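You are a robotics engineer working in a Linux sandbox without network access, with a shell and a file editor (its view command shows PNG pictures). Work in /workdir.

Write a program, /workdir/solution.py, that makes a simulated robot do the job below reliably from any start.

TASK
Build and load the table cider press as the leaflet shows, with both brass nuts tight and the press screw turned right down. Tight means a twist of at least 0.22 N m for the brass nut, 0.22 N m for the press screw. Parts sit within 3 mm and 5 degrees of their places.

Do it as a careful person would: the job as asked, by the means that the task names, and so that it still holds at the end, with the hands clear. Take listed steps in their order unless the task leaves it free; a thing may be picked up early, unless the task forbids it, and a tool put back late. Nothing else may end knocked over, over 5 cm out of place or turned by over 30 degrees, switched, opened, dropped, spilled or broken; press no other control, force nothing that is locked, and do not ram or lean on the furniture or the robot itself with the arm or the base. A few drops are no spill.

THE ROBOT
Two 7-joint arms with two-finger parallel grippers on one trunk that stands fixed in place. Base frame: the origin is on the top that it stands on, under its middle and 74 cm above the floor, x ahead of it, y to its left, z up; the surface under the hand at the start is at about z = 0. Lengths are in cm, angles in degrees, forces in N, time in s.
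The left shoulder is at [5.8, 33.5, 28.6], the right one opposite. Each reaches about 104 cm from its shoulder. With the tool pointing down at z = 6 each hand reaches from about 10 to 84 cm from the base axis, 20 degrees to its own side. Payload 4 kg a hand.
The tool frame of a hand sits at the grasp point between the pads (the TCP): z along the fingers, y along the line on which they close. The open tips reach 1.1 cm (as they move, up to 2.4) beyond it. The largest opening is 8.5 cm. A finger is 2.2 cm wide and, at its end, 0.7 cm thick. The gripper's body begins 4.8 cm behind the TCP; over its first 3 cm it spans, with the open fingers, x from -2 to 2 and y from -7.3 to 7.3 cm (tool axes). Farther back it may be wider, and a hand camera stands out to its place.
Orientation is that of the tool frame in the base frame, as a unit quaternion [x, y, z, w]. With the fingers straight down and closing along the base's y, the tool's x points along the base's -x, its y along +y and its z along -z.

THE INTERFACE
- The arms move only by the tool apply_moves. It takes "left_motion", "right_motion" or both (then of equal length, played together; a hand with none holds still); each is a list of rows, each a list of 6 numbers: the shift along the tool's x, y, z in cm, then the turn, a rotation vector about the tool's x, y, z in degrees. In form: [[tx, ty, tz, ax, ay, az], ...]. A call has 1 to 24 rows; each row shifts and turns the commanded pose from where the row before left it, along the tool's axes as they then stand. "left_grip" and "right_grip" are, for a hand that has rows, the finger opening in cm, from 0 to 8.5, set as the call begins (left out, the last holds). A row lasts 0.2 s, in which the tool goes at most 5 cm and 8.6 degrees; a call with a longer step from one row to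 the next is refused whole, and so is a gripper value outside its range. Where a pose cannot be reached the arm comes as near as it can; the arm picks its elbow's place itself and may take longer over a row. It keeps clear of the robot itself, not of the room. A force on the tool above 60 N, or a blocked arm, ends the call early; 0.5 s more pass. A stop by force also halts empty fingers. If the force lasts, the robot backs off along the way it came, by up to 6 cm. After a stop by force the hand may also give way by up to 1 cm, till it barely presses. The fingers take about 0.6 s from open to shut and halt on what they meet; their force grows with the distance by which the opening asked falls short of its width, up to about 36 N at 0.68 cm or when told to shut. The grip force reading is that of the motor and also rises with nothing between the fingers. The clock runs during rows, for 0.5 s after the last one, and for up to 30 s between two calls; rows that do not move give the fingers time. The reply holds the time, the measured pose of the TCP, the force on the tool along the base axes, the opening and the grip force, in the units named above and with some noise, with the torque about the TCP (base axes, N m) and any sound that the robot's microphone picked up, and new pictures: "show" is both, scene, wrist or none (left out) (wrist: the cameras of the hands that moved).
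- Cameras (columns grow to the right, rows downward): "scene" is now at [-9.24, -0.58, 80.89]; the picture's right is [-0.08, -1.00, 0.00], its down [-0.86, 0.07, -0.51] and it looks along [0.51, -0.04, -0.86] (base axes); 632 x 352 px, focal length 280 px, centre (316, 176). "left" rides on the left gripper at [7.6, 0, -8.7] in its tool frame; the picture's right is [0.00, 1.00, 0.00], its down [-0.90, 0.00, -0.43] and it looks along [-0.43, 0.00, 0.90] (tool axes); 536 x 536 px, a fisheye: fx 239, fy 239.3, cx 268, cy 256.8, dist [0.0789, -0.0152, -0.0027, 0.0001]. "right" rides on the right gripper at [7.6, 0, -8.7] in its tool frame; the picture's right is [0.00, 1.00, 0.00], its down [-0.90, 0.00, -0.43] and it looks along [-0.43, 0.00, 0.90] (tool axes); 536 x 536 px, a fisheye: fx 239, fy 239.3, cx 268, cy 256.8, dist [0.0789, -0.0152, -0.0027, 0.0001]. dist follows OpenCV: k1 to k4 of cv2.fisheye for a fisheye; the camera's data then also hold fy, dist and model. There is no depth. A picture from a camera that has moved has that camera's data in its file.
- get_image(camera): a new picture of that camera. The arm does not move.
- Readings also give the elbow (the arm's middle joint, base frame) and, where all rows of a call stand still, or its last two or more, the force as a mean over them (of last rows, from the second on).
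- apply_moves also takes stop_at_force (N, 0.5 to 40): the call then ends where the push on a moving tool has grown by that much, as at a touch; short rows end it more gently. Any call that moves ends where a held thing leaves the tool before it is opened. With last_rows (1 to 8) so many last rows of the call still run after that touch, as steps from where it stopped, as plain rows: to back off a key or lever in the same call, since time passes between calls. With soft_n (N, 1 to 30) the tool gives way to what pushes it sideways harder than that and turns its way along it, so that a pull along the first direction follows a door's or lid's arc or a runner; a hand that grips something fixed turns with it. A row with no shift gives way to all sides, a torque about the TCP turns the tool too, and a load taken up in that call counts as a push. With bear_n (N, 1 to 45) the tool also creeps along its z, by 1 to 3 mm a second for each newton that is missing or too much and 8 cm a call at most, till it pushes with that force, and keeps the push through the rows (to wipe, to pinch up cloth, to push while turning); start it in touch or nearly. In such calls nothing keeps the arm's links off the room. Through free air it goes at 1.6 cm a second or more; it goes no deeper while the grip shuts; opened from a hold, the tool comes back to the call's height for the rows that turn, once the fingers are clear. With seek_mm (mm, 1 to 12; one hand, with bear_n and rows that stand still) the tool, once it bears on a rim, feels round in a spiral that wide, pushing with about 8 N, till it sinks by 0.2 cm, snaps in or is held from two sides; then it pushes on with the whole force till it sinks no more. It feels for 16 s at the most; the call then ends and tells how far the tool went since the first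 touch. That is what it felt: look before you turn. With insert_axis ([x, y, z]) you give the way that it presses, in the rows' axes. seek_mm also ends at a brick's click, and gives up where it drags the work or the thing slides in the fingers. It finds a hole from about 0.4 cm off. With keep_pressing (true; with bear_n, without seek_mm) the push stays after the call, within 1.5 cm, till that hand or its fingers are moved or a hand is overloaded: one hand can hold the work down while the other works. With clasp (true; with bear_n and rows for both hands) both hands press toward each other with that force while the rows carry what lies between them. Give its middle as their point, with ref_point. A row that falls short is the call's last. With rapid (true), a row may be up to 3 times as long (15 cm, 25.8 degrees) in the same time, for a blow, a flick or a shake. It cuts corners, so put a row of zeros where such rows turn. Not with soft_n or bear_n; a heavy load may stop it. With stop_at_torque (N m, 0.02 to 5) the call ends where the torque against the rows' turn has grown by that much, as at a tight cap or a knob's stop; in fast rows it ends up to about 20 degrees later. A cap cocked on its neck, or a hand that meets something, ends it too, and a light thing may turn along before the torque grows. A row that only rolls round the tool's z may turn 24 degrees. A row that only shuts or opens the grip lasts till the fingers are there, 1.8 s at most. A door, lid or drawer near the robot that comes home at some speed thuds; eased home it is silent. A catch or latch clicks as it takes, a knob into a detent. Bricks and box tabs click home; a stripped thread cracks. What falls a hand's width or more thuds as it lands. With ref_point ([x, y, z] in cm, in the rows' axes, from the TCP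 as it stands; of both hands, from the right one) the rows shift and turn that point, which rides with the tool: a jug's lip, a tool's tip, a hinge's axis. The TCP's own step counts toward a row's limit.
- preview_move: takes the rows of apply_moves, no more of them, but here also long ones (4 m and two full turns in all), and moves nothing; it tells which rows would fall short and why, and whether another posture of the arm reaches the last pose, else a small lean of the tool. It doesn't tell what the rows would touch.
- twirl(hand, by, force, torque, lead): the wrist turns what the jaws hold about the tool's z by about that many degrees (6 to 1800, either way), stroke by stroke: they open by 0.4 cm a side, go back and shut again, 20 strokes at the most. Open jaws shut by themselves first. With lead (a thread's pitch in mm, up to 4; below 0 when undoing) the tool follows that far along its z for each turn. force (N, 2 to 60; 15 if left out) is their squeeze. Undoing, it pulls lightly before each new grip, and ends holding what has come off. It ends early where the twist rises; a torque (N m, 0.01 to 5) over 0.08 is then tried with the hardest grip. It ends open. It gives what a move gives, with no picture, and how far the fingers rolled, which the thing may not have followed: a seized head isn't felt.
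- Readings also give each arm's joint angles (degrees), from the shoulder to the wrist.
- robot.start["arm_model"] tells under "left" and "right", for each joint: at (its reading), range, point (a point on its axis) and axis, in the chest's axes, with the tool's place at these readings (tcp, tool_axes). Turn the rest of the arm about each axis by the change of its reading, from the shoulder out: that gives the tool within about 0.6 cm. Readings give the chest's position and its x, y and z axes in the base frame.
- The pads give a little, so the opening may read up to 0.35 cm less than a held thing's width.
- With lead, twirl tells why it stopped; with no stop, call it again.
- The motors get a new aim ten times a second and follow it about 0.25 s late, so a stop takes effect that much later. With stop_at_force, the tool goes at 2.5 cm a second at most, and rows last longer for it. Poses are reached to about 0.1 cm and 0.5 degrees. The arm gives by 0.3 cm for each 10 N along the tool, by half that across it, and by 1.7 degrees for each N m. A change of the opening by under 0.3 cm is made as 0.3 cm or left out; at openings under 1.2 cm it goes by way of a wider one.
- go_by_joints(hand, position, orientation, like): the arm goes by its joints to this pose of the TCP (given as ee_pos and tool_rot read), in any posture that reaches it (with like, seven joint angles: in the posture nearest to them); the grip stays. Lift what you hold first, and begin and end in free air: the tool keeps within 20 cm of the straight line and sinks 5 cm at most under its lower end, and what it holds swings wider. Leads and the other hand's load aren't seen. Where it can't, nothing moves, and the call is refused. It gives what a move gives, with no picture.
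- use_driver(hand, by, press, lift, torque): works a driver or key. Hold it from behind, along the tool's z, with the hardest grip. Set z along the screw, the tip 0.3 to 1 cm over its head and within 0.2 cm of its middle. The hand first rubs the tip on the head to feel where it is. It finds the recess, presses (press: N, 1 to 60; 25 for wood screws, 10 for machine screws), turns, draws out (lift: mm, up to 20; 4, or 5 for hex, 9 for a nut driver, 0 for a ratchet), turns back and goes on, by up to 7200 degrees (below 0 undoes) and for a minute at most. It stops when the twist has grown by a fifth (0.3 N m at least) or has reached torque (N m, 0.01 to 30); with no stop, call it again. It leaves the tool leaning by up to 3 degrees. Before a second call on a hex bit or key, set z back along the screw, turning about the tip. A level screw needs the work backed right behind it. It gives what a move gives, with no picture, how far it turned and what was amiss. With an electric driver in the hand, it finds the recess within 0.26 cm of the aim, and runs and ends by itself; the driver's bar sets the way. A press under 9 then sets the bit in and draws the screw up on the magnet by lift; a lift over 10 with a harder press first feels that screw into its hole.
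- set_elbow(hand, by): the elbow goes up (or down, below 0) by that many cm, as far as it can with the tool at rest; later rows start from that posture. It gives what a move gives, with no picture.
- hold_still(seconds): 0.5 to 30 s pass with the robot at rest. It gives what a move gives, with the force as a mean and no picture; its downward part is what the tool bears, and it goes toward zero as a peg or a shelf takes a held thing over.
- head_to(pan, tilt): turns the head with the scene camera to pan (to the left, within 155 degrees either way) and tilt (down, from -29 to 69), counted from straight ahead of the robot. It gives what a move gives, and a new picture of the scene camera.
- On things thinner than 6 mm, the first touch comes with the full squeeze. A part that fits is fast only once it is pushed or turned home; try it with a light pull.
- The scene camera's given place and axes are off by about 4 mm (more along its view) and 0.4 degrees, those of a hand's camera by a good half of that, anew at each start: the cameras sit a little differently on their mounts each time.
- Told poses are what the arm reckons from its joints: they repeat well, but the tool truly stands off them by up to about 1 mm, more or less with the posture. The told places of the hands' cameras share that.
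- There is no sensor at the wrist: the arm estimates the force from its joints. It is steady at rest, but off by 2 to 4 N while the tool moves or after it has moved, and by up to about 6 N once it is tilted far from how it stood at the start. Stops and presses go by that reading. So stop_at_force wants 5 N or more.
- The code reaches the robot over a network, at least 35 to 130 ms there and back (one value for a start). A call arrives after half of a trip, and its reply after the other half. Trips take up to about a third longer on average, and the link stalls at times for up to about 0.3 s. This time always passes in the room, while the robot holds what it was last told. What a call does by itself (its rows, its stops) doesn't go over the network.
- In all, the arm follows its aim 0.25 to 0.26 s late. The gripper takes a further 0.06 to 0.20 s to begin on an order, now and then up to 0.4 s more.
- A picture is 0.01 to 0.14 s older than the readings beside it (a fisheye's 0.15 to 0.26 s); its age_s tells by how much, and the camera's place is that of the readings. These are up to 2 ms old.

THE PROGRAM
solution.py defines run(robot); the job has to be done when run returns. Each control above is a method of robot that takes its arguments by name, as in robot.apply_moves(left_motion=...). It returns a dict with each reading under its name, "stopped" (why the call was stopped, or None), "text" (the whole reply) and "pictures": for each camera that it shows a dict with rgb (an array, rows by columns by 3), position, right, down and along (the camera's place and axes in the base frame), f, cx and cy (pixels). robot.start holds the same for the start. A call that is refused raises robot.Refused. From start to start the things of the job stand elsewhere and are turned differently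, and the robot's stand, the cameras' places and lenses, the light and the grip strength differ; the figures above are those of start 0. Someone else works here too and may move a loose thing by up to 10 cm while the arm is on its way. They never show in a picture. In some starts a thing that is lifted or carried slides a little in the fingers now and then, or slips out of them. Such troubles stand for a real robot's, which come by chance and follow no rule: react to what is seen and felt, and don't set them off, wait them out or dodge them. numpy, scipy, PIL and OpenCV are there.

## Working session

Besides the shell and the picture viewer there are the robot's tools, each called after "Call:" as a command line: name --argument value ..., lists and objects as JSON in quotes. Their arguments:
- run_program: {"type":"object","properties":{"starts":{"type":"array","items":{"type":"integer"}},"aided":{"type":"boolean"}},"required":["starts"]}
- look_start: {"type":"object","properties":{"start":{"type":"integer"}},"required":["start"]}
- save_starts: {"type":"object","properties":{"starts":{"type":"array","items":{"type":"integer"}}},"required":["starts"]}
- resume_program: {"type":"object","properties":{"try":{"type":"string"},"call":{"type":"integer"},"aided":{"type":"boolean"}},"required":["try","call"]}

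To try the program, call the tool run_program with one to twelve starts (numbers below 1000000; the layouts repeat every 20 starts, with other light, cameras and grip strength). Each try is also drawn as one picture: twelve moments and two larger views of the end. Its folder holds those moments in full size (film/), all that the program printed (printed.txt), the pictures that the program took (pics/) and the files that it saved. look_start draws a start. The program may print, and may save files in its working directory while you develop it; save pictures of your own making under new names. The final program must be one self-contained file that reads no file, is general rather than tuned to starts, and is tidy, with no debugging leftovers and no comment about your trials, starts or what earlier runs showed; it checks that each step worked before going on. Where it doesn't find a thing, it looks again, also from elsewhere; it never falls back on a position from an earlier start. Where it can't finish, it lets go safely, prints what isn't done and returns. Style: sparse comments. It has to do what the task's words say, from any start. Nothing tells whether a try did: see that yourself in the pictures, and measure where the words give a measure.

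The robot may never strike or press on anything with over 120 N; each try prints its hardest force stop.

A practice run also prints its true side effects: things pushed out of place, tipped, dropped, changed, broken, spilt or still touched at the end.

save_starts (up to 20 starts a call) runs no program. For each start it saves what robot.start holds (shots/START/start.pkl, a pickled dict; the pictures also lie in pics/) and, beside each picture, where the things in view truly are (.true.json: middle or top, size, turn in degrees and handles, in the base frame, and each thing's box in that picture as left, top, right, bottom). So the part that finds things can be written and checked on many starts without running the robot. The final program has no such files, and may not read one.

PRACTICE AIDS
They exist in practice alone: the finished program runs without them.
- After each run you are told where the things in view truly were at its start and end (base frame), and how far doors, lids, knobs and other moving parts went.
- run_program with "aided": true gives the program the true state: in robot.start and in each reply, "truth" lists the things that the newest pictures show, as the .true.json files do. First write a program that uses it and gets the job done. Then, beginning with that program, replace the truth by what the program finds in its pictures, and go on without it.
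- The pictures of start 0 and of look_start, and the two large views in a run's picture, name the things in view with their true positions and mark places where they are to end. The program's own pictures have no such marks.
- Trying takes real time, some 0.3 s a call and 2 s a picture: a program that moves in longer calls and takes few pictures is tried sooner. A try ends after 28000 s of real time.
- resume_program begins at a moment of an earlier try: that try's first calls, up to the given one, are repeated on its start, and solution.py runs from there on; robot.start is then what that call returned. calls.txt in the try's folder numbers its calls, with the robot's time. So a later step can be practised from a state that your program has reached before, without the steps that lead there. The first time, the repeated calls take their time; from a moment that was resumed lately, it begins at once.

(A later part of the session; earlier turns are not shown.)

```bash
cd /workdir && cat src/40_world.py src/50_arm.py
```

```text
# ---------------------------------------------------------------- what stands where

TABLE = Obstacle([Block(400, 400, -10, 0)])
MAST = Obstacle([Drum(4.8, 0, 5), Drum(3.1, 5, 10), Block(16, 5, 9.7, 12), Drum(1.7, 12, 80)])
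COLUMN = Obstacle([Drum(4.6, 0, 22), Drum(6, 22, 36)], bulk=[Drum(5.6, 0, 22), Drum(6.8, 22, 36)])
WORKSPACE = np.array([48, -2]), 58
SURE, LIKELY = 0.47, 0.3
trust = operator.attrgetter('trust')


def floors_for(shape):
    return [STICK_TOP] * (shape is WASHER) + [MAT_TOP] + [0] * (shape in PARTS)


class World:
    def __init__(self, shoulders):
        self.things = [Thing(TABLE, pose()), Thing(MAST, pose())] + [Thing(COLUMN, pose(p * FLAT)) for p in shoulders]
        self.misses, self.leaflet = [], np.zeros((1, 2), np.float32)

    def all(self, shape):
        return [thing for thing in self.things if thing.shape is shape]

    def loose(self, shape):
        return [thing for thing in self.all(shape) if not thing.on]

    def seated(self, shape):
        return [thing for thing in self.all(shape) if isinstance(thing.on, Thing)]

    def missing(self, shapes):
        return [shape for shape in shapes if sum(thing.trust >= SURE for thing in self.all(shape)) < shape.count]

    def without(self, *things):
        return [thing for thing in self.things if thing not in things]

    def floor(self, points):
        """The height of the mat or the table under the points."""
        on_mat = [(abs(carry(inverse(mat.T), points)) < MAT.hull.max(0))[..., :2].all(-1) for mat in self.all(MAT)]
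        return MAT_TOP * on_mat[0] if on_mat else np.full(points.shape[:-1], MAT_TOP)

    def floors_under(self, thing):
        floors = set(self.floor(thing.hull))
        return list(floors) + [STICK_TOP] * (thing.shape is WASHER and MAT_TOP in floors)

    def taken(self, thing, least=0):
        """Whether much of the thing lies inside others that are trusted at least so much."""
        core = carry(thing.T, thing.shape.patches[:, 0] - 0.12 * thing.shape.patches[:, 1])
        others = [other for other in self.without(thing) if other.shape not in (TABLE, MAT) and other.trust >= least]
        return (Solids(others, bulk=True).distance(core) < 0.1).mean() > 0.4

    def credit(self, thing):
        """A find counts for less far from the mat, in the leaflet's drawings and where the hand found nothing."""
        misses = sum(shape is thing.shape and length(place - thing.middle) < 2 for shape, place in self.misses)
        away = Solids(self.all(MAT), bulk=True).distance(thing.middle * FLAT, 40) if self.all(MAT) else 0
        drawn = cv2.pointPolygonTest(self.leaflet, thing.middle[:2].tolist(), False) > 0
        return 0.85 ** misses * np.interp(away, [12, 40], [1, 0.6]) * (not drawn)

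    def laid(self, thing):
        """The thing set flat on the nearest floor."""
        up, middle = thing.T[2, :3], pose(thing.shape.middle)
        i = abs(up).argmax()
        T = turned(thing.T @ middle, swing(axis(thing.T, i) * np.sign(up[i]), UP)) @ inverse(middle)
        rise = np.array(self.floors_under(thing)) - carry(T, thing.shape.hull)[:, 2].min()
        return Thing(thing.shape, raised(T, rise[abs(rise).argmin()]), flat=True)

    def refit(self, thing, views, reaches=(3, 2, 1.5, 1)):
        """Corrects a known pose. Tells how well the views bear it out, or None if they hide the thing."""
        views, others = best_views(views, thing.middle), self.without(thing)
        if not views:
            return None
        fit(thing, views, others, [0.3, 0.3, 0, 0, 0, 4] if thing.flat else [0.1, 0.1, 0.04, 0.7, 0.7, 2],
            reaches=reaches)
        return proof(thing, views, others)

    def track(self, thing, views, spread):
        """Looks for a known thing within a spread of its pose. Tells how well the views bear it out there."""
        others = [other for other in self.without(thing) if other.on is not thing]
        search(thing, views[:3], others, spread, thing.T, 1500)
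        fit(thing, views, self.without(thing), np.multiply(spread, 0.3), thing.T)
        return proof(thing, views, self.without(thing)) or 0

    def locate(self, thing, views, askew=False):
        """Corrects a rough pose, that may be far askew. Tells how well the views bear it out."""
        views, new = best_views(views, thing.middle), thing not in self.things
        others = [other for other in self.without(thing) if other.trust >= SURE]
        thing.flat, thing.trust = False, 0
        if not views:
            return 0
        if askew or thing.shape is RING:
            spread = [0.4, 0.4, 0.4 * askew, 11 * askew, 11 * askew, 180 / thing.shape.turns if thing.shape.turns > 4 else 6]
            search(thing, views[:3], others, spread, thing.T @ pose(thing.shape.middle), 1000 if askew else 200)
        fit(thing, views, others, [0.3, 0.3, 0.2, 2, 2, 8], reaches=(4, 3, 2, 1.5, 1))
        thing.trust, flat = proof(thing, views, others, new) or 0, self.laid(thing)
        thing.T = raised(thing.T, max(0, self.floor(thing.hull).min() - thing.hull[:, 2].min()))
        if thing.shape in FIXTURES or length(flat.hull - thing.hull).max() < 0.9:
            fit(flat, views, others, [0.3, 0.3, 0, 0, 0, 4])
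            score = proof(flat, views, others, new) or 0
            if thing.shape in FIXTURES or score > thing.trust - 0.05:
                thing.T, thing.flat, thing.trust = flat.T, True, score
        thing.trust *= self.credit(thing)
        return thing.trust

    def find(self, shape, views, region):
        """Adds those things of a shape that are missing and that the views show. Doubtful ones stand in for
        missing ones until those are found."""
        doubtful = []
        for rest, floor in itertools.product(shape.rests, floors_for(shape)):
            while self.missing([shape]) and self.scan(shape, rest, floor, views, region, doubtful):
                pass
        tries = 4 * (shape in PARTS)
        for thing in sorted(doubtful, key=trust)[::-1] * bool(self.missing([shape])):
            if tries and not self.taken(thing):
                tries, other = tries - 1, Thing(shape, thing.T)
                if self.locate(other, views, askew=True) > thing.trust + 0.03:
                    thing = other
            if thing.trust > LIKELY and not self.taken(thing):
                self.things.append(thing)
        if shape in PARTS and self.missing([shape]):
            self.find_strays(shape, views, region)
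        keep = shape.count + bool(self.missing([shape]))
        self.things = self.without(*sorted(self.all(shape), key=trust)[:-keep])
        if shape is WASHER:
            self.add_stick()

    def find_strays(self, shape, views, region):
        sure = [thing for thing in self.things if thing.trust >= SURE]
        for view in views:
            view.explain(sure)
        for T in stray_poses(shape, views, sure, region):
            thing = Thing(shape, T, trust=0)
            if self.locate(thing, views, askew=True) > LIKELY and not self.taken(thing, thing.trust):
                self.add(thing)
            if not self.missing([shape]):
                break

    def add(self, thing):
        self.things.append(thing)
        self.things = [other for other in self.things if other.trust >= min(SURE, thing.trust) or not self.taken(other)]

    def strike(self, thing):
        self.things.remove(thing)
        self.misses.append((thing.shape, thing.middle))

    def add_stick(self):
        for a, b in itertools.combinations([w.middle for w in self.loose(WASHER) if w.middle[2] > STICK_TOP], 2):
            if abs(length(b - a) - 6) < 1 and not self.all(STICK):
                self.things.append(Thing(STICK, level((a + b) / 2 * FLAT, bearing(b - a))))

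    def review(self, views, region):
        """Brings what stands in a region up to date."""
        gone = []
        for thing in [thing for shape in FIXTURES + PARTS for thing in self.loose(shape)]:
            if (abs(thing.middle[:2] - region[0]) < region[1]).all():
                score = self.refit(thing, views)
                if thing.shape is BASE and score is not None and score < SURE:
                    score = self.track(thing, best_views(views, thing.middle), [1.5, 1.5, 0, 0, 0, 8])
                if score is not None and score < min(LIKELY, 0.7 * thing.trust):
                    gone.append(thing)
        base, = self.all(BASE)
        self.things = self.without(*gone)
        if base in gone:
            self.follow_base(base, views, region)
        for shape in self.missing(FIXTURES[1:] + PARTS):
            if shape in PARTS or any(thing.shape is shape for thing in gone):
                self.find(shape, views, region)

    def follow_base(self, base, views, region):
        """Finds the base where it has gone to, with all that is built on it."""
        alone = World([])
        alone.things += self.all(MAT)
        alone.find(BASE, views, region)
        for found in sorted(alone.all(BASE), key=trust)[-1:]:
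            base.T = found.T @ spin(180 * (axis(found.T, 0) @ axis(base.T, 0) < 0))
        self.things.append(base)

    def scan(self, shape, rest, floor, views, region, doubtful):
        """Tries the likeliest places of one way to rest. Tells whether that gave a sure find."""
        sure = [thing for thing in self.things if thing.trust >= SURE]
        for view in views:
            view.explain(sure)
        failures, found = 0, False
        for T in likely_poses(shape, rest, floor, views, region):
            thing = Thing(shape, T, trust=0)
            if failures > 3 or not self.missing([shape]):
                break
            if floor in self.floors_under(thing) and self.credit(thing) and not self.taken(thing, SURE):
                if self.locate(thing, views) < SURE:
                    doubtful.append(thing)
                    failures += 1
                elif not self.taken(thing, SURE):
                    self.add(thing)
                    found = True
        return found

    def find_mat(self, views, region):
        plan = Map(views, MAT_TOP, 2, ['teal'], region)
        inside = np.stack(np.broadcast_arrays(*np.ix_(*[np.arange(-half, half, 0.5) for half in MAT.hull.max(0)[:2]]), 0), -1)
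        cover = np.array([plan.spread(plan.tints['teal'], carry(spin(yaw), inside.reshape(-1, 3)), 1) for yaw in range(180)])
        yaw, row, column = np.unravel_index(cover.argmax(), cover.shape)
        mat = Thing(MAT, level(plan.place([column, row]) * FLAT, yaw), flat=True)
        fit(mat, views, self.without(*self.all(MAT)), [0.5, 0.5, 0, 0, 0, 1], reaches=(6, 4, 3, 2))
        self.things = self.without(*self.all(MAT)) + [mat]

    def fence_leaflet(self, views, region):
        """Puts walls round the large white sheet, as it shows on the table."""
        plan = Map(views, 0, 2, ['white'], region)
        pixels = np.argwhere(plan.tints['white'] > 0.4)
        pixels = pixels[Solids(self.without(*self.all(TABLE)), bulk=True).distance(plan.place(pixels[:, ::-1])) > 2]
        mask = np.zeros(plan.field.shape, np.uint8)
        mask[tuple(pixels.T)] = 1
        for how, size in (cv2.MORPH_OPEN, 2), (cv2.MORPH_CLOSE, 9), (cv2.MORPH_OPEN, 9):
            mask = cv2.morphologyEx(mask, how, np.ones((size, size)))
        outlines = cv2.findContours(mask, cv2.RETR_EXTERNAL, cv2.CHAIN_APPROX_SIMPLE)[0]
        for outline in sorted(outlines, key=cv2.contourArea)[-1:]:
            corners = plan.place(cv2.approxPolyDP(cv2.convexHull(outline), 2, True)[:, 0])
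            self.leaflet = corners[:, :2].astype(np.float32)
            for a, b in zip(corners, np.roll(corners, 1, 0)):
                wall = Obstacle([Block(0.1, 0.1, -1, 0)], bulk=[Block(length(b - a), 1, 0, 26)])
                self.things.append(Thing(wall, level((a + b) / 2, bearing(b - a))))


# ---------------------------------------------------------------- arms

STILL = np.zeros(6)
TOUCH = 6.5
CAMERA = np.array([7.6, 0, -8.7])


class Arm:
    """One arm with its hand. T is the tool's measured pose, and every move is reckoned from it."""

    def __init__(self, robot, side):
        self.robot, self.side, self.reading = robot, side, robot.start
        self.mount, self.load, self.width = np.zeros(6), None, 0
        model = robot.start['arm_model'][side]
        points = np.vstack([model['point'], model['tcp']]) + robot.start['chest position']
        axes, links = np.array(model['axis']), np.diff(points[[1, 3, 5, 7]], axis=0)
        self.shoulder = np.r_[points[0, :2], points[1, 2]]
        self.upper, self.fore, self.hand = length(links)
        self.sense = np.sign(axes[6] @ links[2])
        self.park = self.upright(self.shoulder + [24, 20 * np.sign(self.shoulder[1]), 9], 0)

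    @property
    def T(self):
        turn = Rotation.from_quat(self.reading[self.side + '_tool_rot']).as_rotvec(degrees=True)
        return pose(self.reading[self.side + '_ee_pos'], turn)

    @property
    def opening(self):
        return self.reading[self.side + '_opening']

    @property
    def roll(self):
        return self.sense * self.reading[self.side + '_joint angles'][6]

    @property
    def holding(self):
        return self.load is not None and self.opening > self.width - 0.55

    def posture(self, T):
        """Joint angles with the elbow on top, and how far (cm) the pose lies inside the arm's reach."""
        z = axis(T, 2)
        span = at(T) - self.hand * z - self.shoulder
        far, out = length(span), heading(bearing(span))
        reach = np.clip(far, self.upper - self.fore + 0.1, self.upper + self.fore - 0.1)
        bend = np.arccos((reach ** 2 - self.upper ** 2 - self.fore ** 2) / (2 * self.upper * self.fore))
        rise = np.radians(angle_between(span, UP)) - np.arcsin(self.fore * np.sin(bend) / reach)
        fore = np.sin(rise + bend)[..., None] * out + np.cos(rise + bend)[..., None] * UP
        hinge, wrist = np.cross(UP, out), unit(np.cross(fore, z))

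        def round_about(a, b, c):
            return np.degrees(np.arctan2((np.cross(a, b) * c).sum(-1), (a * b).sum(-1)))

        q = np.stack([bearing(span), np.degrees(rise), 0 * far, np.degrees(bend), round_about(hinge, wrist, fore),
                      angle_between(fore, z), round_about(-wrist, axis(T, 1), z)], -1)
        by_mast = self.shoulder + out * np.clip(-out @ self.shoulder, 0, length(span * FLAT))[..., None]
        room = np.min([far - 25.5, self.upper + self.fore - 1.2 - far, length(span * FLAT) - 12,
                       (112 - q[..., 5]) / 4, (q[..., 5] - 10) / 4, (135 - abs(q[..., 4])) / 4,
                       (112 - abs(q[..., 0])) / 4, length(by_mast * FLAT) - 9.5], 0)
        return q, room

    def effort(self, T, rise=0):
        """What it costs to work at these poses and so far above them, and the last joint's angle there."""
        (q, room), (higher, room_above) = self.posture(T), self.posture(raised(T, rise))
        room, roll = np.minimum(room, room_above), np.maximum(abs(q[..., 6]), abs(higher[..., 6]))
        tilt = 180 - lean(T)
        cost = 0.04 * tilt + 0.3 * (4 - room).clip(0) + 0.03 * (roll - 125).clip(0)
        return np.where((room > 0) & (roll < 155) & (tilt < 56), cost, np.inf), q[..., 6]

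    def upright(self, place, roll):
        """The tool pointing down at a place, with the last joint at an angle."""
        return down(place, self.posture(down(place, 0))[0][6] - roll)

    def inward(self, T):
        """The level direction in which the wrist comes to the middle of its reach."""
        span = (at(T) - self.hand * axis(T, 2) - self.shoulder) * FLAT
        return unit(span) * np.sign(42 - length(span))[..., None]

    def sweep(self, places, goal):
        """Poses along a line of places; the tool turns between the second and the last but one of them, the
        way round that keeps the last joint off its stops."""
        start = self.T
        leans = [swing(-UP, axis(T, 2)) for T in (start, goal)]
        yaws = [bearing(axis(turned(T, -s), 0)) for T, s in zip((start, goal), leans)]
        q0, q1 = self.posture(start)[0], self.posture(goal)[0]
        q0[6] = self.roll + wrap(q0[6] - self.roll)
        expected = (q1 - q0)[0] - (q1 - q0)[6]
        yaw = expected + wrap(yaws[1] - yaws[0] - expected)
        places = np.array(places)
        gaps = length(np.diff(places, axis=0))
        share = np.r_[0, gaps[1:-1] + 1e-3, 0]
        share /= share.sum()
        cost = np.maximum(gaps, share * (abs(yaw) + length(leans[1] - leans[0])) / 4) + 1e-6
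        knots = np.r_[0, np.cumsum(cost)]
        s = np.unique(np.r_[np.linspace(0, knots[-1], int(knots[-1] / 1.5) + 2), knots])
        part = np.interp(s, knots, np.r_[0, np.cumsum(share)])
        line = np.stack([np.interp(s, knots, c) for c in places.T], -1)
        path = turned(down(line, yaws[0] + part * yaw), leans[0] + part[:, None] * (leans[1] - leans[0]))
        rolls = np.unwrap(np.r_[q0[6], self.posture(path)[0][:, 6]], period=360)[1:]
        limit = max(160, abs(rolls[0]))
        return path @ spin(rolls.clip(-limit, limit) - rolls)

    def call(self, control, **options):
        self.reading = getattr(self.robot, control)(**options)
        if self.load and not self.holding:
            raise Trouble(f'the {self.load.shape.name} slipped out', self.load.middle)
        return self.reading['stopped']

    def send(self, rows, grip=None, **options):
        options[self.side + '_motion'] = np.array(rows, float).tolist()
        if grip is not None:
            options[self.side + '_grip'] = float(np.clip(grip, 0, 8.5))
        return self.call('apply_moves', **options)

    def follow(self, path, step, grip=None, **options):
        """Runs along the poses for as long as the arm keeps to them, slower at the ends and round corners.
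        Tells why, if it was stopped on the way."""
        steps = inverse(path[:-1]) @ path[1:]
        turns, shifts = turn_of(steps), length(at(steps))
        spans = np.maximum(shifts / step, length(turns) / 8.2) + 1e-9
        knots = np.r_[0, np.cumsum(spans)]
        if step > 1:
            ways, kept = np.diff(at(path), axis=0), shifts > 0.01
            bends = knots[1:][kept][:-1][angle_between(ways[kept][:-1], ways[kept][1:]) > 30]
            away = abs(knots[1:] - spans / 2 - np.r_[0, bends, knots[-1]][:, None]).min(0)
            knots = np.r_[0, np.cumsum(spans / np.minimum(0.3 + 0.6 * away, 1))]
        s = np.linspace(0, knots[-1], int(knots[-1]) + 2)
        i = np.minimum(np.searchsorted(knots, s, 'right') - 1, len(steps) - 1)
        part = ((s - knots[i]) / (knots[i + 1] - knots[i]))[:, None]
        poses = path[i] @ pose(at(steps)[i] * part, turns[i] * part)
        steps = inverse(poses[:-1]) @ poses[1:]
        rows = np.hstack([at(steps), turn_of(steps)])
        for done in range(0, len(rows), 24):
            if done and self.off(poses[done]) > 1.5:
                break
            stopped = self.send(rows[done:done + 24], grip, **options)
            if stopped:
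                return stopped
        return None

    def line(self, goal, step=3, **options):
        return self.follow(between(self.T, goal), step, **options)

    def feel(self, goal, step):
        """Goes to the goal unless something is in the way; a stop counts once it comes twice at one place."""
        for _ in range(4):
            before = at(self.T)
            if not self.line(goal, step, stop_at_force=TOUCH):
                return True
            if length(at(self.T) - before) < 0.12 or length(at(self.T) - at(goal)) < 0.3:
                break
            step = min(step, 0.2)
        return False

    def off(self, goal):
        error = inverse(goal) @ self.T
        return max(length(at(error)), length(turn_of(error)) / 5)

    def grip(self, opening):
        self.send([STILL], opening)

    def look(self):
        self.send([STILL] * 2, show='wrist')
        return View(self.reading['pictures'][self.side], self.mount, self.T, self.opening)

    def mind_elbow(self):
        q = self.posture(self.T)[0]
        wanted = self.shoulder + self.upper * axis(spin(q[0]) @ pitch(q[1]), 2)
        if length(wanted - self.reading[self.side + '_elbow']) > 7:
            self.call('set_elbow', hand=self.side, by=20)

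    def spheres(self, opening):
        """The hand and what it holds."""
        hand = hand_spheres(opening, min(opening, self.opening))
        if not self.load:
            return hand
        return np.vstack([hand, np.insert(carry(self.load.local, self.load.shape.hull), 3, 0, 1)])
```

```bash
cd /workdir && cat src/60_plan.py; cat debug.py; cat f1.py
```

```text
# ---------------------------------------------------------------- planning

PITCHES = np.array([0, 12, -12, 24, -24, 36, -36, 45, -45, 52, -52])
RISES = np.array([0, 0.2, 0.4, 0.6, 0.8, 1.1, 1.6, 2.3, 3.2, 4.3, 5.5, 7, 9, 11, 13])
HOVER = 5
IDLE_ARM = Obstacle([Drum(9, -3, 50)])
Plan = collections.namedtuple('Plan', 'cost arm grasp seat')
Stroke = collections.namedtuple('Stroke', 'cost arm thing start end')


class Seat(Thing):
    """A pose that a part is to take, in the press or on a free spot."""

    def __init__(self, shape, T, on=None, entry=0, drop=0.2, cost=0):
        super().__init__(shape, T, on=on)
        self.entry, self.drop, self.cost = entry, drop, cost
        self.above = 11.5 if shape is STAVE and on else entry + 3.5


class Grasp:
    """A thing's pose in the tool frame, and the width between the jaws."""

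    def __init__(self, thing, hold, width, cost=0):
        self.thing, self.hold, self.width, self.cost = thing, hold, width, cost

    def tool(self, T=None):
        return (self.thing.T if T is None else T) @ inverse(self.hold)


def tightness(gaps, radii):
    cost = 0.3 * (1 - gaps / (0.8 + 0.5 * radii)).clip(0) ** 2
    return np.where(gaps > 0.1 * radii, cost, np.inf).sum(-1)


class Planner:
    def __init__(self, world, arms):
        self.world, self.arms = world, arms
        self.unseen, self.failed = [Thing(Obstacle([Block(400, 400, 0, 26)]), pose())], []

    def obstacles(self, arm, *but):
        idle = [Thing(IDLE_ARM, pose(at(other.park))) for other in self.arms if other is not arm]
        return Solids(self.world.without(arm.load, *but) + idle + self.unseen, bulk=True)

    def seats(self, step):
        """The places of a step that are still open, in every turn that the part may have. The staves next to
        the posts come first, as the fingers have room there only while the neighbours are missing."""
        anchor, base = self.world.all(step.on)[0], self.world.all(BASE)[0]
        filled = [thing.middle for thing in self.world.seated(step.shape)]
        seats = [Seat(step.shape, T @ turn, anchor, step.entry, step.drop)
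                 for T in step.places for turn in alike(step.shape, step.turns)]
        seats = [seat for seat in seats if all(length(seat.middle - place) > 2.5 for place in filled)]
        return [seat for seat in seats if abs((seat.middle - at(base.T)) @ axis(base.T, 1)) < 2] or seats

    def spots(self, thing, stood):
        """Roomy places on the mat where a thing can be set down: best upright, else lying or as it is held."""
        shape, mat = thing.shape, self.world.all(MAT)[0]
        places = carry(mat.T, mesh(range(-42, 43, 3), range(-12, 13, 3), [MAT_TOP]))
        others = Solids(self.world.without(thing, mat, *self.world.all(TABLE)), bulk=True)
        room = others.distance(places + UP / 2, 25) - shape.size
        costs = np.where(room > 1, 0.4 * (8 - room).clip(0) + 0.02 * length(places - thing.middle), np.inf)
        ways = [(rest @ T, lean(rest) / 7, 0.2) for rest in shape.rests[shape is SCREW:]
                for T in alike(shape, shape.turns if 45 < lean(rest) < 135 else 1)]
        ways += [(down((0, 0, 0), 0) @ thing.local, 40, 2.3)] * isinstance(thing.on, Arm)
        seats = [Seat(shape, stood, entry=4, drop=1.1)] * bool(shape is SCREW and lean(stood) < 45)
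        for _ in range(6):
            best = costs.argmin()
            for (T, cost, drop), yaw in itertools.product(ways, range(0, 360, 30)):
                hull = carry(spin(yaw) @ T, shape.hull)
                foot = (hull.min(0) + hull.max(0)) / 2 * FLAT + hull.min(0) * UP
                seats.append(Seat(shape, moved(spin(yaw) @ T, places[best] - foot), drop=drop, cost=cost + costs[best]))
            costs[length(places - places[best]) < 7] = np.inf
        return seats

    def grasps(self, thing):
        """Ways to take a thing. Staves that lie come before those that stand, as they need more room in the ring."""
        later = 8 * (thing.shape is STAVE and abs(thing.T[2, 2]) > 0.7)
        for point, angle, width, bite, cost in thing.shape.grips:
            site, across = carry(thing.T, point[None])[0], thing.T[:3, :3] @ heading(angle)
            for y in [across, -across] * bool(abs(across[2]) < 0.65):
                frame, z, tip = pose(site), unit(y * y[2] - UP), finger_tip(width)
                frame[:3, :3] = np.column_stack([np.cross(y, z), y, z])
                tools = frame @ pitch(PITCHES) @ pose((bite - tip) * UP)
                corners = carry(tools, mesh((-1.15, 1.15), (-width / 2 - 1.2, width / 2 + 1.2), [tip]))
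                lifts = (self.world.floor(corners) + 0.13 - corners[..., 2]).max(-1).clip(0)
                for tool in raised(tools, lifts)[corners[..., 2].min(-1) + lifts < site[2] - 0.15]:
                    hold = inverse(tool) @ thing.T
                    unseen = carry(hold, thing.shape.middle[None])[0, 0] < -1.5
                    tried = sum(length(at(T) - at(tool)) < 1 and length(turn_of(inverse(T) @ tool)) < 20
                                for T in self.failed)
                    yield Grasp(thing, hold, width, cost + 3 * abs(y[2]) + 1.5 * unseen + 3 * tried + later)

    def jaws(self, grasp, T, around, drop=0, slack=0):
        """The cost, the opening and the height at which the hand best comes to or leaves a thing at a pose."""
        line, itself = raised(grasp.tool(T), RISES), Solids([Thing(grasp.thing.shape, T)], bulk=True)
        shut = around.gaps(line, hand_spheres(grasp.width, grasp.width))
        choices = [(np.inf, grasp.width + 0.9, 0)]
        for gap, cost in (1.8, 0), (0.9, 0.6):
            hand = hand_spheres(grasp.width + gap, grasp.width)
            if itself.gaps(line, hand).min() > 0 and choices[-1][0] > cost:
                gaps = np.minimum.accumulate(np.minimum(shut, around.gaps(line, hand))[::-1])[::-1]
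                costs = (cost + tightness(gaps + slack, hand[:, 3]) + 1.5 * RISES)[RISES <= drop]
                choices.append((costs.min(), grasp.width + gap, RISES[costs.argmin()]))
        return min(choices)

    def best(self, grasps, seats, arms, working):
        """The cheapest way to bring one of the things to one of the seats, or None."""
        if not grasps or not seats:
            return None
        holds = np.array([inverse(grasp.hold) for grasp in grasps])
        starts, ends = np.array([grasp.thing.T for grasp in grasps]) @ holds, np.array([seat.T for seat in seats])
        i, j = np.nonzero(axis(holds, 2) @ ends[:, 2, :3].T < -0.55)
        basic = np.array([grasp.cost + 6 * (grasp.thing.trust < SURE) for grasp in grasps])[i] + \
            np.array([seat.cost for seat in seats])[j]
        costs = []
        for arm in arms:
            (taking, roll), (leaving, last) = arm.effort(starts, HOVER), arm.effort(ends[j] @ holds[i], seats[0].above)
            taking = np.zeros(1) if arm.load else taking + 0.003 * abs(roll - arm.roll)
            costs.append(basic + taking[i] + leaving + 0.003 * abs(last - roll[i]) + (arm is not working))
        around = functools.lru_cache(None)(self.obstacles)

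        @functools.lru_cache(None)
        def take(arm, grasp):
            return 0 if arm.load else self.jaws(grasp, grasp.thing.T, around(arm, grasp.thing))[0]

        best, costs = Plan(np.inf, None, None, None), np.array(costs)
        for a, k in zip(*np.unravel_index(np.argsort(costs, None), costs.shape)):
            cost, arm, grasp, seat = costs[a, k], arms[a], grasps[i[k]], seats[j[k]]
            if cost >= best.cost - 0.3:
                break
            cost += take(arm, grasp)
            if cost < best.cost - 0.3:
                cost += self.jaws(grasp, seat.T, around(arm, grasp.thing), seat.drop)[0]
                if cost < best.cost:
                    best = Plan(cost, arm, grasp, seat)
        return best if best.arm else None

    def fetch(self, step, things, arms, working):
        """A plan that seats one of the things or, failing that, sets one down where it is easier to take."""
        plan = self.best([grasp for thing in things for grasp in self.grasps(thing)], self.seats(step), arms, working)
        if plan and plan.grasp.thing.trust >= SURE:
            return plan
        detours = [self.detour(step, thing, arms, working) for thing in things if thing.trust >= SURE or not plan]
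        return min(filter(None, detours), key=first, default=plan)

    def detour(self, step, thing, arms, working):
        """A plan that sets the thing down, on a spot from which it can be seated or else set down more upright."""
        grasps, stood, plans = list(self.grasps(thing)), thing.T, []
        spots, next_spots = self.spots(thing, stood), self.spots(thing, stood)
        while len(plans) < 10 and (plan := self.best(grasps, spots, arms, working)):
            thing.T = plan.seat.T
            there = list(self.grasps(thing))
            onward = self.best(there, self.seats(step), self.arms, plan.arm) or self.best(there, next_spots, self.arms, plan.arm)
            thing.T = stood
            if onward and onward.seat.on:
                return plan
            plans.append(plan._replace(cost=plan.cost + 20 + (onward.cost if onward else 50)))
            for spot in spots:
                if abs(np.diag(inverse(spot.T) @ plan.seat.T)).min() > 0.7:
                    spot.cost += 20 if length(spot.middle - plan.seat.middle) < 2 else 1
        return min(plans, key=first, default=None)

    def shove(self, step, thing):
        """A stroke of the shut fingers that pushes a thing to where it can be taken, or None."""
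        stood, hull, middle, hand, strokes = thing.T, thing.hull, thing.middle, hand_spheres(0, 0), []
        others = Solids(self.world.without(thing), bulk=True)
        table = np.vstack([hull, self.world.all(MAT)[0].hull, *[arm.shoulder for arm in self.arms]])
        table = cv2.convexHull(np.float32(table[:, :2]))
        yaw, tilt = mesh(range(0, 360, 30), PITCHES[:7]).T
        tools = down((0, 0, 0), yaw) @ pitch(tilt) @ pose(-finger_tip(0) * UP)
        tools = raised(tools, 0.15 + 1.15 * np.sin(np.radians(abs(tilt))))
        for way, far in itertools.product(heading(np.arange(0, 360, 15)), (4, 8)):
            line = np.outer(range(far + 1), way)
            gaps = others.distance(hull + line[:, None]).min(-1)
            if gaps.min() < min(gaps[0], 0) - 0.2 or cv2.pointPolygonTest(table, (middle + line[-1])[:2].tolist(), False) < 0:
                continue
            behind = ((middle - hull) @ way)[abs((hull - middle) @ np.cross(UP, way)) < 1.5].max() + 2
            line = middle * FLAT + np.outer(np.arange(far + 2) - behind, way)
            line[:, 2] = self.world.floor(line[:, None] + 1.4 * heading(np.arange(8) * 45)).max()
            thing.T = moved(stood, far * way)
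            onward = line[0, 2] < middle[2] and self.detour(step, thing, self.arms, None)
            thing.T = stood
            for arm in self.arms * bool(onward):
                costs = arm.effort(moved(tools, line[[0, -1], None]), HOVER)[0].sum(0)
                around, itself = self.obstacles(arm, thing), Solids([thing], bulk=True)
                for i in np.argsort(costs)[:np.isfinite(costs).sum()]:
                    start, end = moved(tools[i], line[[0, -1]])
                    path = np.vstack([raised(start, RISES), between(start, end), raised(end, RISES)])
                    cost = tightness(around.gaps(path, hand).min(0), hand[:, 3]) + costs[i] + onward.cost
                    if np.isfinite(cost) and itself.gaps(raised(start, RISES), hand).min() > 0.2:
                        strokes.append(Stroke(cost, arm, thing, start, end))
                        break
        return min(strokes, key=first, default=None)

    def vantage(self, arm, poses, costs):
        """The cheapest of the poses that is free and in reach, and its cost."""
        effort, roll = arm.effort(poses)
        costs, around = costs + effort + 0.004 * abs(roll - arm.roll), self.obstacles(arm)
        for i in np.argsort(costs)[:np.isfinite(costs).sum()]:
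            if around.gaps(poses[i], arm.spheres(8.5)).min() > 2:
                return poses[i], costs[i]
        return None, np.inf

    def outlook(self, arm, place, height):
        """A pose from which the hand's camera looks down on a place."""
        yaw, tilt, back, rise = mesh(range(0, 360, 30), (0, 15, 30), (0, 6, 12, 18, 26, 34), (0, 5, 10, 16)).T
        eyes = place * FLAT + np.outer(height + rise, UP) + np.outer(back, arm.inward(down(place, 0)))
        poses = down(eyes, yaw) @ pitch(tilt) @ pose(-CAMERA)
        return self.vantage(arm, poses, 0.15 * (back + rise) + 0.04 * angle_between(place - eyes, axis(poses, 2)))

    def peek(self, arm, grasp):
        """A pose on the way down to a grasp that clears all loose things and gives a view of the thing."""
        tool, place = grasp.tool(), grasp.thing.middle
        rise, back, pull = mesh((4, 7, 10, 14, 19, 25), (7, 3, 0, -4), (0, 6, 12)).T
        shifts = np.outer(rise, UP) - np.outer(back, unit(axis(tool, 0) * FLAT)) + np.outer(pull, arm.inward(tool))
        poses = moved(tool, shifts + HOVER * UP)
        aside = angle_between(place - at(poses @ pose(CAMERA)), axis(tool, 2))
        costs = np.where(aside < 33, 0.1 * (rise + pull - back) + 0.5 * (15.5 - at(poses)[:, 2]).clip(0), np.inf)
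        return min(self.vantage(arm, poses, costs - 100), self.outlook(arm, place, 28), key=operator.itemgetter(1))[0]

    def route(self, arm, goal, opening):
        """Up, across and down again, as low as keeps clear of everything; the way is bent where it has to be."""
        ends, spheres, around = np.array([arm.T, goal]), arm.spheres(opening), self.obstacles(arm)
        hang = (at(ends)[:, 2:] - carry(ends, spheres[:, :3])[..., 2] + spheres[:, 3]).max()
        near = np.minimum(around.gaps(ends, spheres).min(-1) - 0.2, 0.05)
        across = np.diff(at(ends), axis=0)[0] * FLAT

        def corners(height, bow):
            tops = []
            for end in ends:
                top = raised(end, max(height + hang, at(ends)[:, 2].max() * (height == 0), at(end)[2]) - at(end)[2])
                pulled = moved(top, np.outer(range(0, 30, 2), arm.inward(top)))
                tops.append(at(pulled[np.argmax(arm.posture(pulled)[1] > min(0.3, arm.posture(end)[1] - 0.01))]))
            return np.array([tops[0], (tops[0] + tops[1]) / 2 + bow * unit(np.cross(UP, across)), tops[1]])

        def judged(places):
            path = arm.sweep([at(ends[0]), *places, at(goal)], goal)
            away = length((at(path) - at(ends)[:, None]) * FLAT)
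            turn = length(turn_of(inverse(ends)[:, None] @ path))
            margin = np.minimum((near[:, None] + 0.4 * away + 0.04 * turn).min(0), 2)
            spare = np.minimum(arm.posture(path)[1] + 0.7 - min(0, arm.posture(ends[0])[1]),
                               around.gaps(path, spheres).min(-1) - margin)
            return spare.min() + 0.02 * spare.clip(max=0).sum(), places, path

        heights = [0] * bool(length(across) < 13) + [13.5, 17, 20.5, 24, 29, 34]
        ways = sorted(mesh(heights, (0, 10, -10, 20, -20)).tolist(), key=lambda way: way[0] + 0.6 * abs(way[1]))
        best, random = (-np.inf, None, None), np.random.default_rng(0)
        for way in ways + [None] * 200:
            places = corners(*way) if way else best[1] + random.normal(0, 3, (3, 3)) * (random.random((3, 1)) < 0.6)
            best = max(best, judged(places), key=first)
            if best[0] >= 0:
                break
        if best[0] < -1.5:
            raise Trouble('no free way for the hand')
        return best[2]


# ======== dev only
import pickle, time, os, traceback
np.set_printoptions(precision=2, suppress=True, linewidth=220)
NAMES = {s.name: s for s in FIXTURES + PARTS + (MAT,)}
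OBST = dict(table=TABLE, mast=MAST, column=COLUMN, stick=STICK)
class Dev: n = 0; t = 0; job = None; truth = None; pics = 0
def log(*a):
    with open('log.txt', 'a') as f: print(f'[{Dev.n} {Dev.t:.0f}]', *[round(float(x), 2) if isinstance(x, (float, np.floating)) else x for x in a], file=f)
def state(job):
    W = job.world; L = []
    for t in W.things:
        n = t.shape.name if isinstance(t.shape, Shape) else ([k for k, v in OBST.items() if v is t.shape] or [t.shape.bulk])[0]
        L.append((n, t.local, t.flat, t.trust, None if not t.on else t.on.side if isinstance(t.on, Arm) else W.things.index(t.on) if t.on in W.things else None))
    return dict(things=L, mounts=[a.mount.copy() for a in job.arms], arm=job.arm.side, width=job.arm.width, stood=job.stood, tight=[W.things.index(t) for t in job.tight], leaflet=W.leaflet)
def unstate(job, S):
    W = job.world; W.things = []
    for n, T, fl, tr, on in S['things']:
        if isinstance(n, str): sh = NAMES.get(n) or OBST[n]
        else: sh = Obstacle([Block(.1, .1, -1, 0)]); sh.bulk = n
        W.things.append(Thing(sh, T, fl, tr))
    A = {a.side: a for a in job.arms}
    for t, row in zip(W.things, S['things']):
        if isinstance(row[4], str): t.on = A[row[4]]; t.on.load = t; t.on.width = S['width']
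        elif row[4] is not None: t.on = W.things[row[4]]
    for a, m in zip(job.arms, S['mounts']): a.mount[:] = m
    job.arm = A[S['arm']]; job.stood = S['stood']; job.tight = [W.things[i] for i in S['tight']]; job.planner.unseen = []; W.leaflet = S.get('leaflet', W.leaflet)
def true_near(thing):
    tr = Dev.truth
    if not tr: return ''
    if isinstance(tr, dict): tr = tr.get('things') or [t for v in tr.values() for t in (v['things'] if isinstance(v, dict) else v)]
    c = [t for t in tr if thing.shape.name.split()[-1] in t['name']]
    if not c: return ''
    t = min(c, key=lambda t: length(thing.middle - t['centre']))
    return f"err {(thing.middle - t['centre']).round(2)} lean {float(lean(thing.T)):.1f}/{t.get('tilt')}"
class Spy:
    def __init__(s, r): s.r = r; s.start = r.start; s.Refused = r.Refused
    def __getattr__(s, name):
        def f(**k):
            out = getattr(s.r, name)(**k); Dev.n += 1; Dev.t = out.get('time', Dev.t)
            side = k.get('hand') or ('left' if 'left_motion' in k else 'right')
            if out.get('pictures'): Dev.truth = out.get('truth'); Dev.pics += 1
            extra = [x for x in out['text'].split('\n') if x and not x.startswith(('left_', 'right_', 'time', 'chest', 'head', 'hardest', 'stops so', 'stopped')) and 'joints allow' not in x and 'picture' not in x and 'age_s' not in x]
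            if out['stopped'] or extra or name != 'apply_moves' or 'bear_n' in k:
                log('   call', name, {a: b for a, b in k.items() if 'motion' not in a and a not in ('hand', 'insert_axis')}, np.array(out[side + '_ee_pos']), 'F', out[side + '_ft_force'], 'T', out[side + '_ft_torque'], 'o', out[side + '_opening'], 'j7', out[side + '_joint angles'][6], (out['stopped'] or '')[:(70 if name == 'apply_moves' else 300)], [e[:200] for e in extra])
            return out
        return f
def wrap_method(cls, name, before=None, after=None):
    old = getattr(cls, name)
    def new(self, *a, **k):
        b = before(self, *a, **k) if before else None
        r = old(self, *a, **k)
        if after: after(self, r, b, *a, **k)
        return r
    setattr(cls, name, new)
_proof = proof
def proof(thing, views, others, new=False):
    r = _proof(thing, views, others, new); Dev.proofs.append((thing.shape.name[-5:], None if r is None else round(float(r), 2))); return r
Dev.proofs = []
def clear(*a, **k): Dev.proofs = []
def checkpoint(job, *a):
    pickle.dump(state(job), open(f'state{Dev.n}.pkl', 'wb'))
def vec(T): return np.r_[at(T), turn_of(T)]
wrap_method(Job, 'bring', lambda j, step: (checkpoint(j), log('BRING', step.shape.name)))
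wrap_method(Job, 'tighten', lambda j, t: (checkpoint(j), clear(), log('TIGHTEN', t.shape.name, vec(t.T))), lambda j, r, b, t: log('tight', vec(t.T), Dev.proofs))
wrap_method(World, 'track', lambda w, t, v, s: t.T, lambda w, r, b, t, v, s: log(' track', t.shape.name, vec(t.T), 'moved', at(t.T) - at(b), 'score', r, 'base', vec(w.all(BASE)[0].T)))
wrap_method(Job, 'survey', None, lambda j, r, b: log('SURVEY', [a.mount for a in j.arms], 'missing', [s.name for s in j.world.missing(FIXTURES + PARTS)], *[f'\n      {t.shape.name} {t.middle.round(1)} {t.trust:.2f} {"" if t.flat else round(float(lean(t.T)))}' for t in j.world.things if isinstance(t.shape, Shape)]))
wrap_method(World, 'review', None, lambda w, r, b, views, region: log('REVIEW', region, 'missing', [s.name for s in w.missing(FIXTURES + PARTS)], *[f'{t.shape.name} {t.middle.round(1)} {t.trust:.2f} {"" if t.flat else round(float(lean(t.T)))};' for t in w.things if isinstance(t.shape, Shape) and not t.on and t.shape in PARTS]))
wrap_method(Planner, 'fetch', None, lambda p, r, b, *a: log(' plan', *([] if not r else [r.arm.side, r.cost, r.grasp.thing.middle, 'w', r.grasp.width, 'tilt', 180 - lean(r.grasp.tool()), 180 - lean(r.grasp.tool(r.seat.T)), 'to', r.seat.middle, '' if r.seat.on else 'SPOT'])))
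wrap_method(Job, 'confirm', lambda j, t, v: (clear(), t.middle)[1], lambda j, r, b, t, v: log(' confirm', t.middle - b, Dev.proofs, true_near(t)))
wrap_method(Job, 'pick', None, lambda j, r, b, *a: (log(' picked', j.arm.opening), checkpoint(j)))
wrap_method(Job, 'sight', lambda j, s, *a: (clear(), j.arm.load.local, s.T)[1:], lambda j, r, b, s, *a: log(' sight hold', vec(j.arm.load.local @ inverse(b[0]))[3:], at(j.arm.load.local) - at(b[0]), 'seat', at(s.T) - at(b[1]), [p[1] for p in Dev.proofs], true_near(j.arm.load)))
wrap_method(Job, 'release', lambda j, s, o: (clear(), log(' release at', j.arm.load.middle - s.middle, 'F', j.arm.reading[j.arm.side + '_ft_force']), j.arm.load)[2], lambda j, r, b, s, o: log(' seated', b.middle - s.middle, Dev.proofs, true_near(b)))
_print = print
def print(*a, **k):
    if 'file' in k: return _print(*a, **k)
    log('PRINT', *a, Dev.proofs[-6:]); _print(*a)
def run(robot):
    job = Dev.job = Job(Spy(robot)); t0 = time.time()
    if RESUME:
        unstate(job, pickle.load(open(RESUME, 'rb'))); job.survey = lambda: None; Dev.n = int(RESUME.split('state')[-1][:-4])
    try:
        if 'experiment' in globals(): return experiment(job)
        job.build()
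    except (Trouble, robot.Refused) as trouble:
        print('Stopping:', trouble)
    except Exception:
        print(traceback.format_exc()); return
    job.finish(); checkpoint(job); log('END real', time.time() - t0, 'pics', Dev.pics)
    try: report(job, robot)
    except Exception: log(traceback.format_exc())
def report(job, robot):
    if not robot.start.get('truth'): return
    seen = {}
    def add(tr):
        if isinstance(tr, dict): tr = tr.get('things') or [t for v in tr.values() for t in (v['things'] if isinstance(v, dict) else v)]
        for t in tr: seen[(t['name'], *t['centre'])] = t
    add(robot.get_image(camera='scene')['truth'])
    B = job.world.all(BASE)[0].T
    for v in range(2):
        job.look_over((at(B) * FLAT + 13 * heading(bearing(axis(B, 0)) + 180 * v))[None], 40); add(Dev.truth)
    job.use(None)
    pickle.dump(list(seen.values()), open('final.pkl', 'wb'))
wrap_method(Job, 'free', lambda j, step: (checkpoint(j), log('FREE', step.shape.name)))
from rp import *
import sys,re
for d in sorted(glob.glob(f'runs/{sys.argv[1]}_*')):
    run=d[5:]
    if not os.path.exists(d+'/final.pkl'): print(run,'no final'); continue
    F=load(d+'/final.pkl'); n=max(int(os.path.basename(f)[5:-4]) for f in glob.glob(d+'/state*.pkl')); W=setup(run,n).world; B=W.all(BASE)[0].T
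    beam=[t for t in F if 'beam' in t['name']][0]; k=int(run.split('start')[1])%20
    C=np.array([42.76,-8.14,0])+{1:7.07,10:7.07,19:7.07,18:3.54}.get(k,0)*FLAT; B0=level(C,135); o={}
    for t in F:
        p=carry(inverse(B0),np.array([t['centre']]))[0]; nm=t['name'].split()[-1]
        if nm=='stave': e=length((p-at(SLOTS))*FLAT).min()
        elif nm in('washer','nut'): e=length((p-[11*np.sign(p[0]),0,0])*FLAT)
        else: e=length(p*FLAT)
        o.setdefault(nm,[]).append((e,p[2],t.get('tilt')))
    print(run[-2:],'base est',(at(B)-C)[:2],' '.join(f"{k}:{len(v)} {max(x[0] for x in v)*10:.1f}" +(f" z{[float(round(x[1],1)) for x in v]}" if k in('nut','screw') else '')+(f" tilt{max(x[2] or 0 for x in v)}" if 1<max(x[2] or 0 for x in v)<170 else '') for k,v in sorted(o.items())))
    L=open(d+'/log.txt').read().split('\n')
    print('      ',[re.search(r'tight \[(.*?)\]',l).group(1).split()[2] for l in L if '] tight ' in l])
```

```bash
cd /workdir && ls runs | tail -14; grep -l "leant" runs/0*/log.txt; grep -H "leant" runs/0*/log.txt | cut -c1-420
```

```text
018_start29
019_start29
020_start71
020_start72
020_start73
020_start74
020_start75
020_start78
020_start79
020_start80
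020_start84
020_start86
020_start87
020_start89
runs/016_start63/log.txt
runs/020_start74/log.txt
runs/016_start63/log.txt:[274 548]    call apply_moves {'bear_n': 8, 'seek_mm': 5} [ 38.56 -13.68  13.57] F [3.2, -1.3, 8.2] T [0.06, -0.15, 0.1] o 0.93 j7 78.7  ['the left tool went since the first touch: [-0.32, -0.04, -0.09]', 'the left forearm leant on something, up to 45 N']
runs/020_start74/log.txt:[357 721]    call apply_moves {'stop_at_force': 6.5} [ 58.04 -30.11   3.25] F [0.3, 0.4, 1.3] T [-0.42, 0.12, 0.33] o 3.01 j7 139.2 stopped in row 3 (right hand): the force on the tool changed by as muc ['the right upper arm leant on something, up to 9 N']
runs/020_start74/log.txt:[358 722]    call apply_moves {'right_grip': 4.8} [ 58.04 -30.12   3.25] F [0.7, -0.3, 0.1] T [-0.38, 0.09, 0.27] o 4.81 j7 139.7  ['the right upper arm leant on something, up to 5 N']
```

```bash
cd /workdir && cat rp.py mock.py y5.py y3.py; ls runs/020_*start89* | head -80 | tr '\n' ' '
```

```text
# offline replay helpers for dev runs
from dev import *
import json
from PIL import Image
RESUME=''
_d=open('/workdir/debug.py').read(); exec(_d[:_d.index('def true_near')].replace("def log(","def _log("))
_S=survey(20)[0]['start']
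class _R: start=_S; Refused=Exception
def camtool(p):
    u,_,v=np.linalg.svd(np.column_stack([p[k] for k in ('right','down','along')])); T=np.eye(4); T[:3,:3]=u@v; T[:3,3]=p['position']; return T
_a=Arm(_R,'left'); CAM=inverse(_a.T)@camtool(_S['pictures']['left'])
def pics(run):
    out=[]
    for f in sorted(glob.glob(f'/workdir/runs/{run}/pics/*.json')):
        if 'true' in f or 'scene' in f: continue
        p=json.load(open(f)); p['file']=f[:-5]; p['side']=f[:-5].split('_')[-1]; p['n']=int(os.path.basename(f).split('_')[0]); p['tool']=camtool(p)@inverse(CAM); out.append(p)
    return sorted(out,key=lambda p:p['n'])
def setup(run,n):
    job=Job(_R); unstate(job,load(f'/workdir/runs/{run}/state{n}.pkl')); return job
def view_of(job,p,opening):
    a=[x for x in job.arms if x.side==p['side']][0]; r=dict(a.reading); r[a.side+'_ee_pos']=at(p['tool']); r[a.side+'_tool_rot']=Rotation.from_matrix(p['tool'][:3,:3]).as_quat(); r[a.side+'_opening']=opening; a.reading=r
    q=dict(p); q['rgb']=np.array(Image.open(p['file']+'.png').convert('RGB'))
    for k in ('position','right','down','along'): q[k]=np.array(q[k])
    return View(q,a.mount,p['tool'],opening)
def first_state(run): return min(int(os.path.basename(f)[5:-4]) for f in glob.glob(f'/workdir/runs/{run}/state*.pkl'))
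def survey_views(run,n=16):
    job=setup(run,first_state(run)); P=[p for p in pics(run) if p['n']>0][:n]
    return job,[view_of(job,p,8.5) for p in P]
def truth0(run):
    f=sorted(glob.glob(f'/workdir/runs/{run}/pics/*scene*.true.json'))
    return json.load(open(f[0])) if f else None
def by_call(run):
    """pictures by call number"""
    C=[l.split() for l in open(f'/workdir/runs/{run}/calls.txt')]; P={p['n']:p for p in pics(run)}; out={}; k=0
    for c in C:
        k+=3 if c[-1]=='set_elbow' else 1
        if k in P: out[int(c[0])]=P[k]
    return out
# ideal robot on a surveyed world: tests planner and job logic
from dev import *
import sys,dev
class Mock:
    class Refused(Exception): pass
    def __init__(s,start):
        s.start=start; s.r=dict(start); s.t=0; s.job=None; s.calls=0; s.worst=(9,None)
    def apply_moves(s,**k):
        side='left' if 'left_motion' in k else 'right'; a=[x for x in s.job.arms if x.side==side][0]; T=a.T; r=dict(s.r); s.calls+=1
        rows=np.array(k[side+'_motion']); assert 1<=len(rows)<=24; roll=a.roll
        for row in rows:
            assert length(row[:3])<=5 and (length(row[3:])<=8.6 or (abs(row[:5]).max()==0 and abs(row[5])<=24)),row
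            T=T@pose(row[:3],row[3:]); s.t+=max(.2,length(row[:3])/2.5 if 'stop_at_force' in k else 0)
            q,room=a.posture(T); roll+=wrap(q[6]-roll)
            if room<-1 or abs(roll)>175: print('   REACH',side,at(T),room,roll,'from',at(a.T),a.roll,len(rows))
        s.t+=.6
        r[side+'_ee_pos']=at(T); r[side+'_tool_rot']=Rotation.from_matrix(T[:3,:3]).as_quat(); q[6]=roll*a.sense; r[side+'_joint angles']=q
        qq=q; r[side+'_elbow']=a.shoulder+a.upper*axis(spin(qq[0])@pitch(qq[1]),2)
        if side+'_grip' in k: r[side+'_opening']=k[side+'_grip'] or s.width; s.t+=.5*(len(rows)==1)
        r['stopped']=None; r['time']=s.t; r['text']=''; s.r=r; return r
    def twirl(s,**k): return s.r
    def set_elbow(s,**k): return s.r
def test(k,verbose):
    W,V,S,T,C=restore(k); W.add_stick(); rb=Mock(S['start']); job=Job(rb); rb.job=job; job.world=job.planner.world=W; job.planner.unseen=[]
    for t in W.things:
        if t.trust<SURE and t.shape is not STAVE: t.trust=.5
    Arm.look=lambda s:s.send([STILL]*2); job.survey=lambda:None; job.confirm=lambda *a:None; job.sight=lambda seat,s=0:job.arm.look()
    def release(seat,opening):
        a=job.arm; t=a.load; a.load=None; t.attach(seat.on); t.T=seat.T; t.flat=True; a.grip(opening); a.line(raised(a.T,HOVER),2); a.look()
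    job.release=release; job.tighten=lambda t:job.tight.append(t)
    def seek(shape): raise Trouble('seek '+shape.name)
    fr=job.free
    def free(step):
        s=min(filter(None,[job.planner.shove(step,t) for t in W.loose(step.shape)]),key=first,default=None); print('   free',s and (s.arm.side,at(s.start),at(s.end)))
        rb.width=0; fr(step); job.unsure=[]
        if s: s.thing.T=moved(s.thing.T,(at(s.end)-at(s.start))*.8)
    job.free=free
    for t in W.things:
        if t.shape in PARTS: t.T=raised(t.T, max(0, W.floor(t.hull).min() - t.hull[:, 2].min()))
    job.seek=seek; W.review=lambda *a:None
    f=job.planner.fetch; log=[]
    def fetch(step,things,arms,w):
        t=time.time(); p=f(step,things,arms,w); t=time.time()-t
        if p:
            rb.width=p.grasp.width
            if len(arms)==2:
                m=f"{step.shape.name[-5:]} {p.arm.side[0]} c{p.cost:.1f} w{p.grasp.width} tilt {180-lean(p.grasp.tool()):.0f}>{180-lean(p.grasp.tool(p.seat.T)):.0f} {'' if p.seat.on else 'SPOT'} t{t:.1f}"
                if verbose or p.cost>11+8*(step.shape is STAVE) or not p.seat.on or t>4: print('  ',m,p.grasp.thing.middle.round())
        return p
    job.planner.fetch=fetch
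    ro=job.planner.route
    def route(arm,goal,op):
        t=time.time(); p=ro(arm,goal,op); t=time.time()-t
        if t>1: print('   slow route',round(t,1))
        g=job.planner.obstacles(arm).gaps(p,arm.spheres(op)).min(-1)
        if g.min()<min(g[0],g[-1],1)-.3: print('   route gap',round(g.min(),2),round(g[0],2),round(g[-1],2),at(p[0]).round(),at(goal).round())
        return p
    job.planner.route=route
    t0=time.time(); print(k)
    try: job.build()
    except Trouble as e: print('STOP',e)
    job.finish(); print('   sim',round(rb.t),'cpu',round(time.time()-t0),'calls',rb.calls)
if __name__=='__main__':
    for k in sys.argv[1:]:
        if k!='q': test(int(k),len(sys.argv)==2)
from rp import *
import sys
for run in sorted(glob.glob(f'runs/{sys.argv[1]}_*')):
    run=run[5:]; ns=sorted(int(os.path.basename(f)[5:-4]) for f in glob.glob(f'/workdir/runs/{run}/state*.pkl')); out=[]
    for n in ns[2:30:2]:
        W=setup(run,n).world; r=W.all(RING)[0]
        if r.on and not isinstance(r.on,Arm): out.append(f'{wrap(bearing(axis(r.local,0)),36):.1f}/{length(at(r.local)[:2])*10:.0f}')
    print(run[-2:],' '.join(out),'base',W.all(BASE)[0].T[:2,3],round(float(bearing(axis(W.all(BASE)[0].T,0))),1))
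import glob,re
for f in sorted(glob.glob('runs/020_*/log.txt')):
    L=[l.rstrip() for l in open(f) if 'set_elbow' not in l]
    cur=None;kind=None
    for l in L:
        if 'BRING' in l: kind=l.split('BRING ')[1]
        if ' plan ' in l: plan=l
        if ' picked' in l: cur=dict(plan=plan,s=[],seek=0,kind=kind,n=l.split()[0])
        if cur:
            if 'sight' in l: cur['s'].append(re.search(r'seat \[(.*?)\]',l).group(1).split()[:2])
            if 'seek_mm' in l: cur['seek']+=1
            if ' seated' in l or 'PRINT' in l:
                m=re.search(r'plan (\w+).* w ([\d.]+) tilt ([\d.]+) ([\d.]+)',cur['plan'])
                if m and (float(m.group(4))>28 or len(cur['s'])>2):
                    print(f[5:16],cur['n'],cur['kind'],m.groups(),'SPOT' if 'SPOT' in cur['plan'] else '',len(cur['s']),'seek',cur['seek'],' '.join(','.join(s) for s in cur['s']),'|',l.split('] ',1)[1][:50])
                cur=None
calls.txt film film.png final.pkl log.txt pics printed.txt solution.py state107.pkl state119.pkl state127.pkl state139.pkl state147.pkl state158.pkl state168.pkl state182.pkl state191.pkl state206.pkl state214.pkl state226.pkl state235.pkl state246.pkl state262.pkl state276.pkl state284.pkl state305.pkl state316.pkl state324.pkl state336.pkl state344.pkl state356.pkl state364.pkl state376.pkl state384.pkl state395.pkl state40.pkl state403.pkl state420.pkl state428.pkl state439.pkl state447.pkl state458.pkl state467.pkl state478.pkl state48.pkl state498.pkl state516.pkl state526.pkl state546.pkl state557.pkl state579.pkl state60.pkl state68.pkl state79.pkl state87.pkl state99.pkl 
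```

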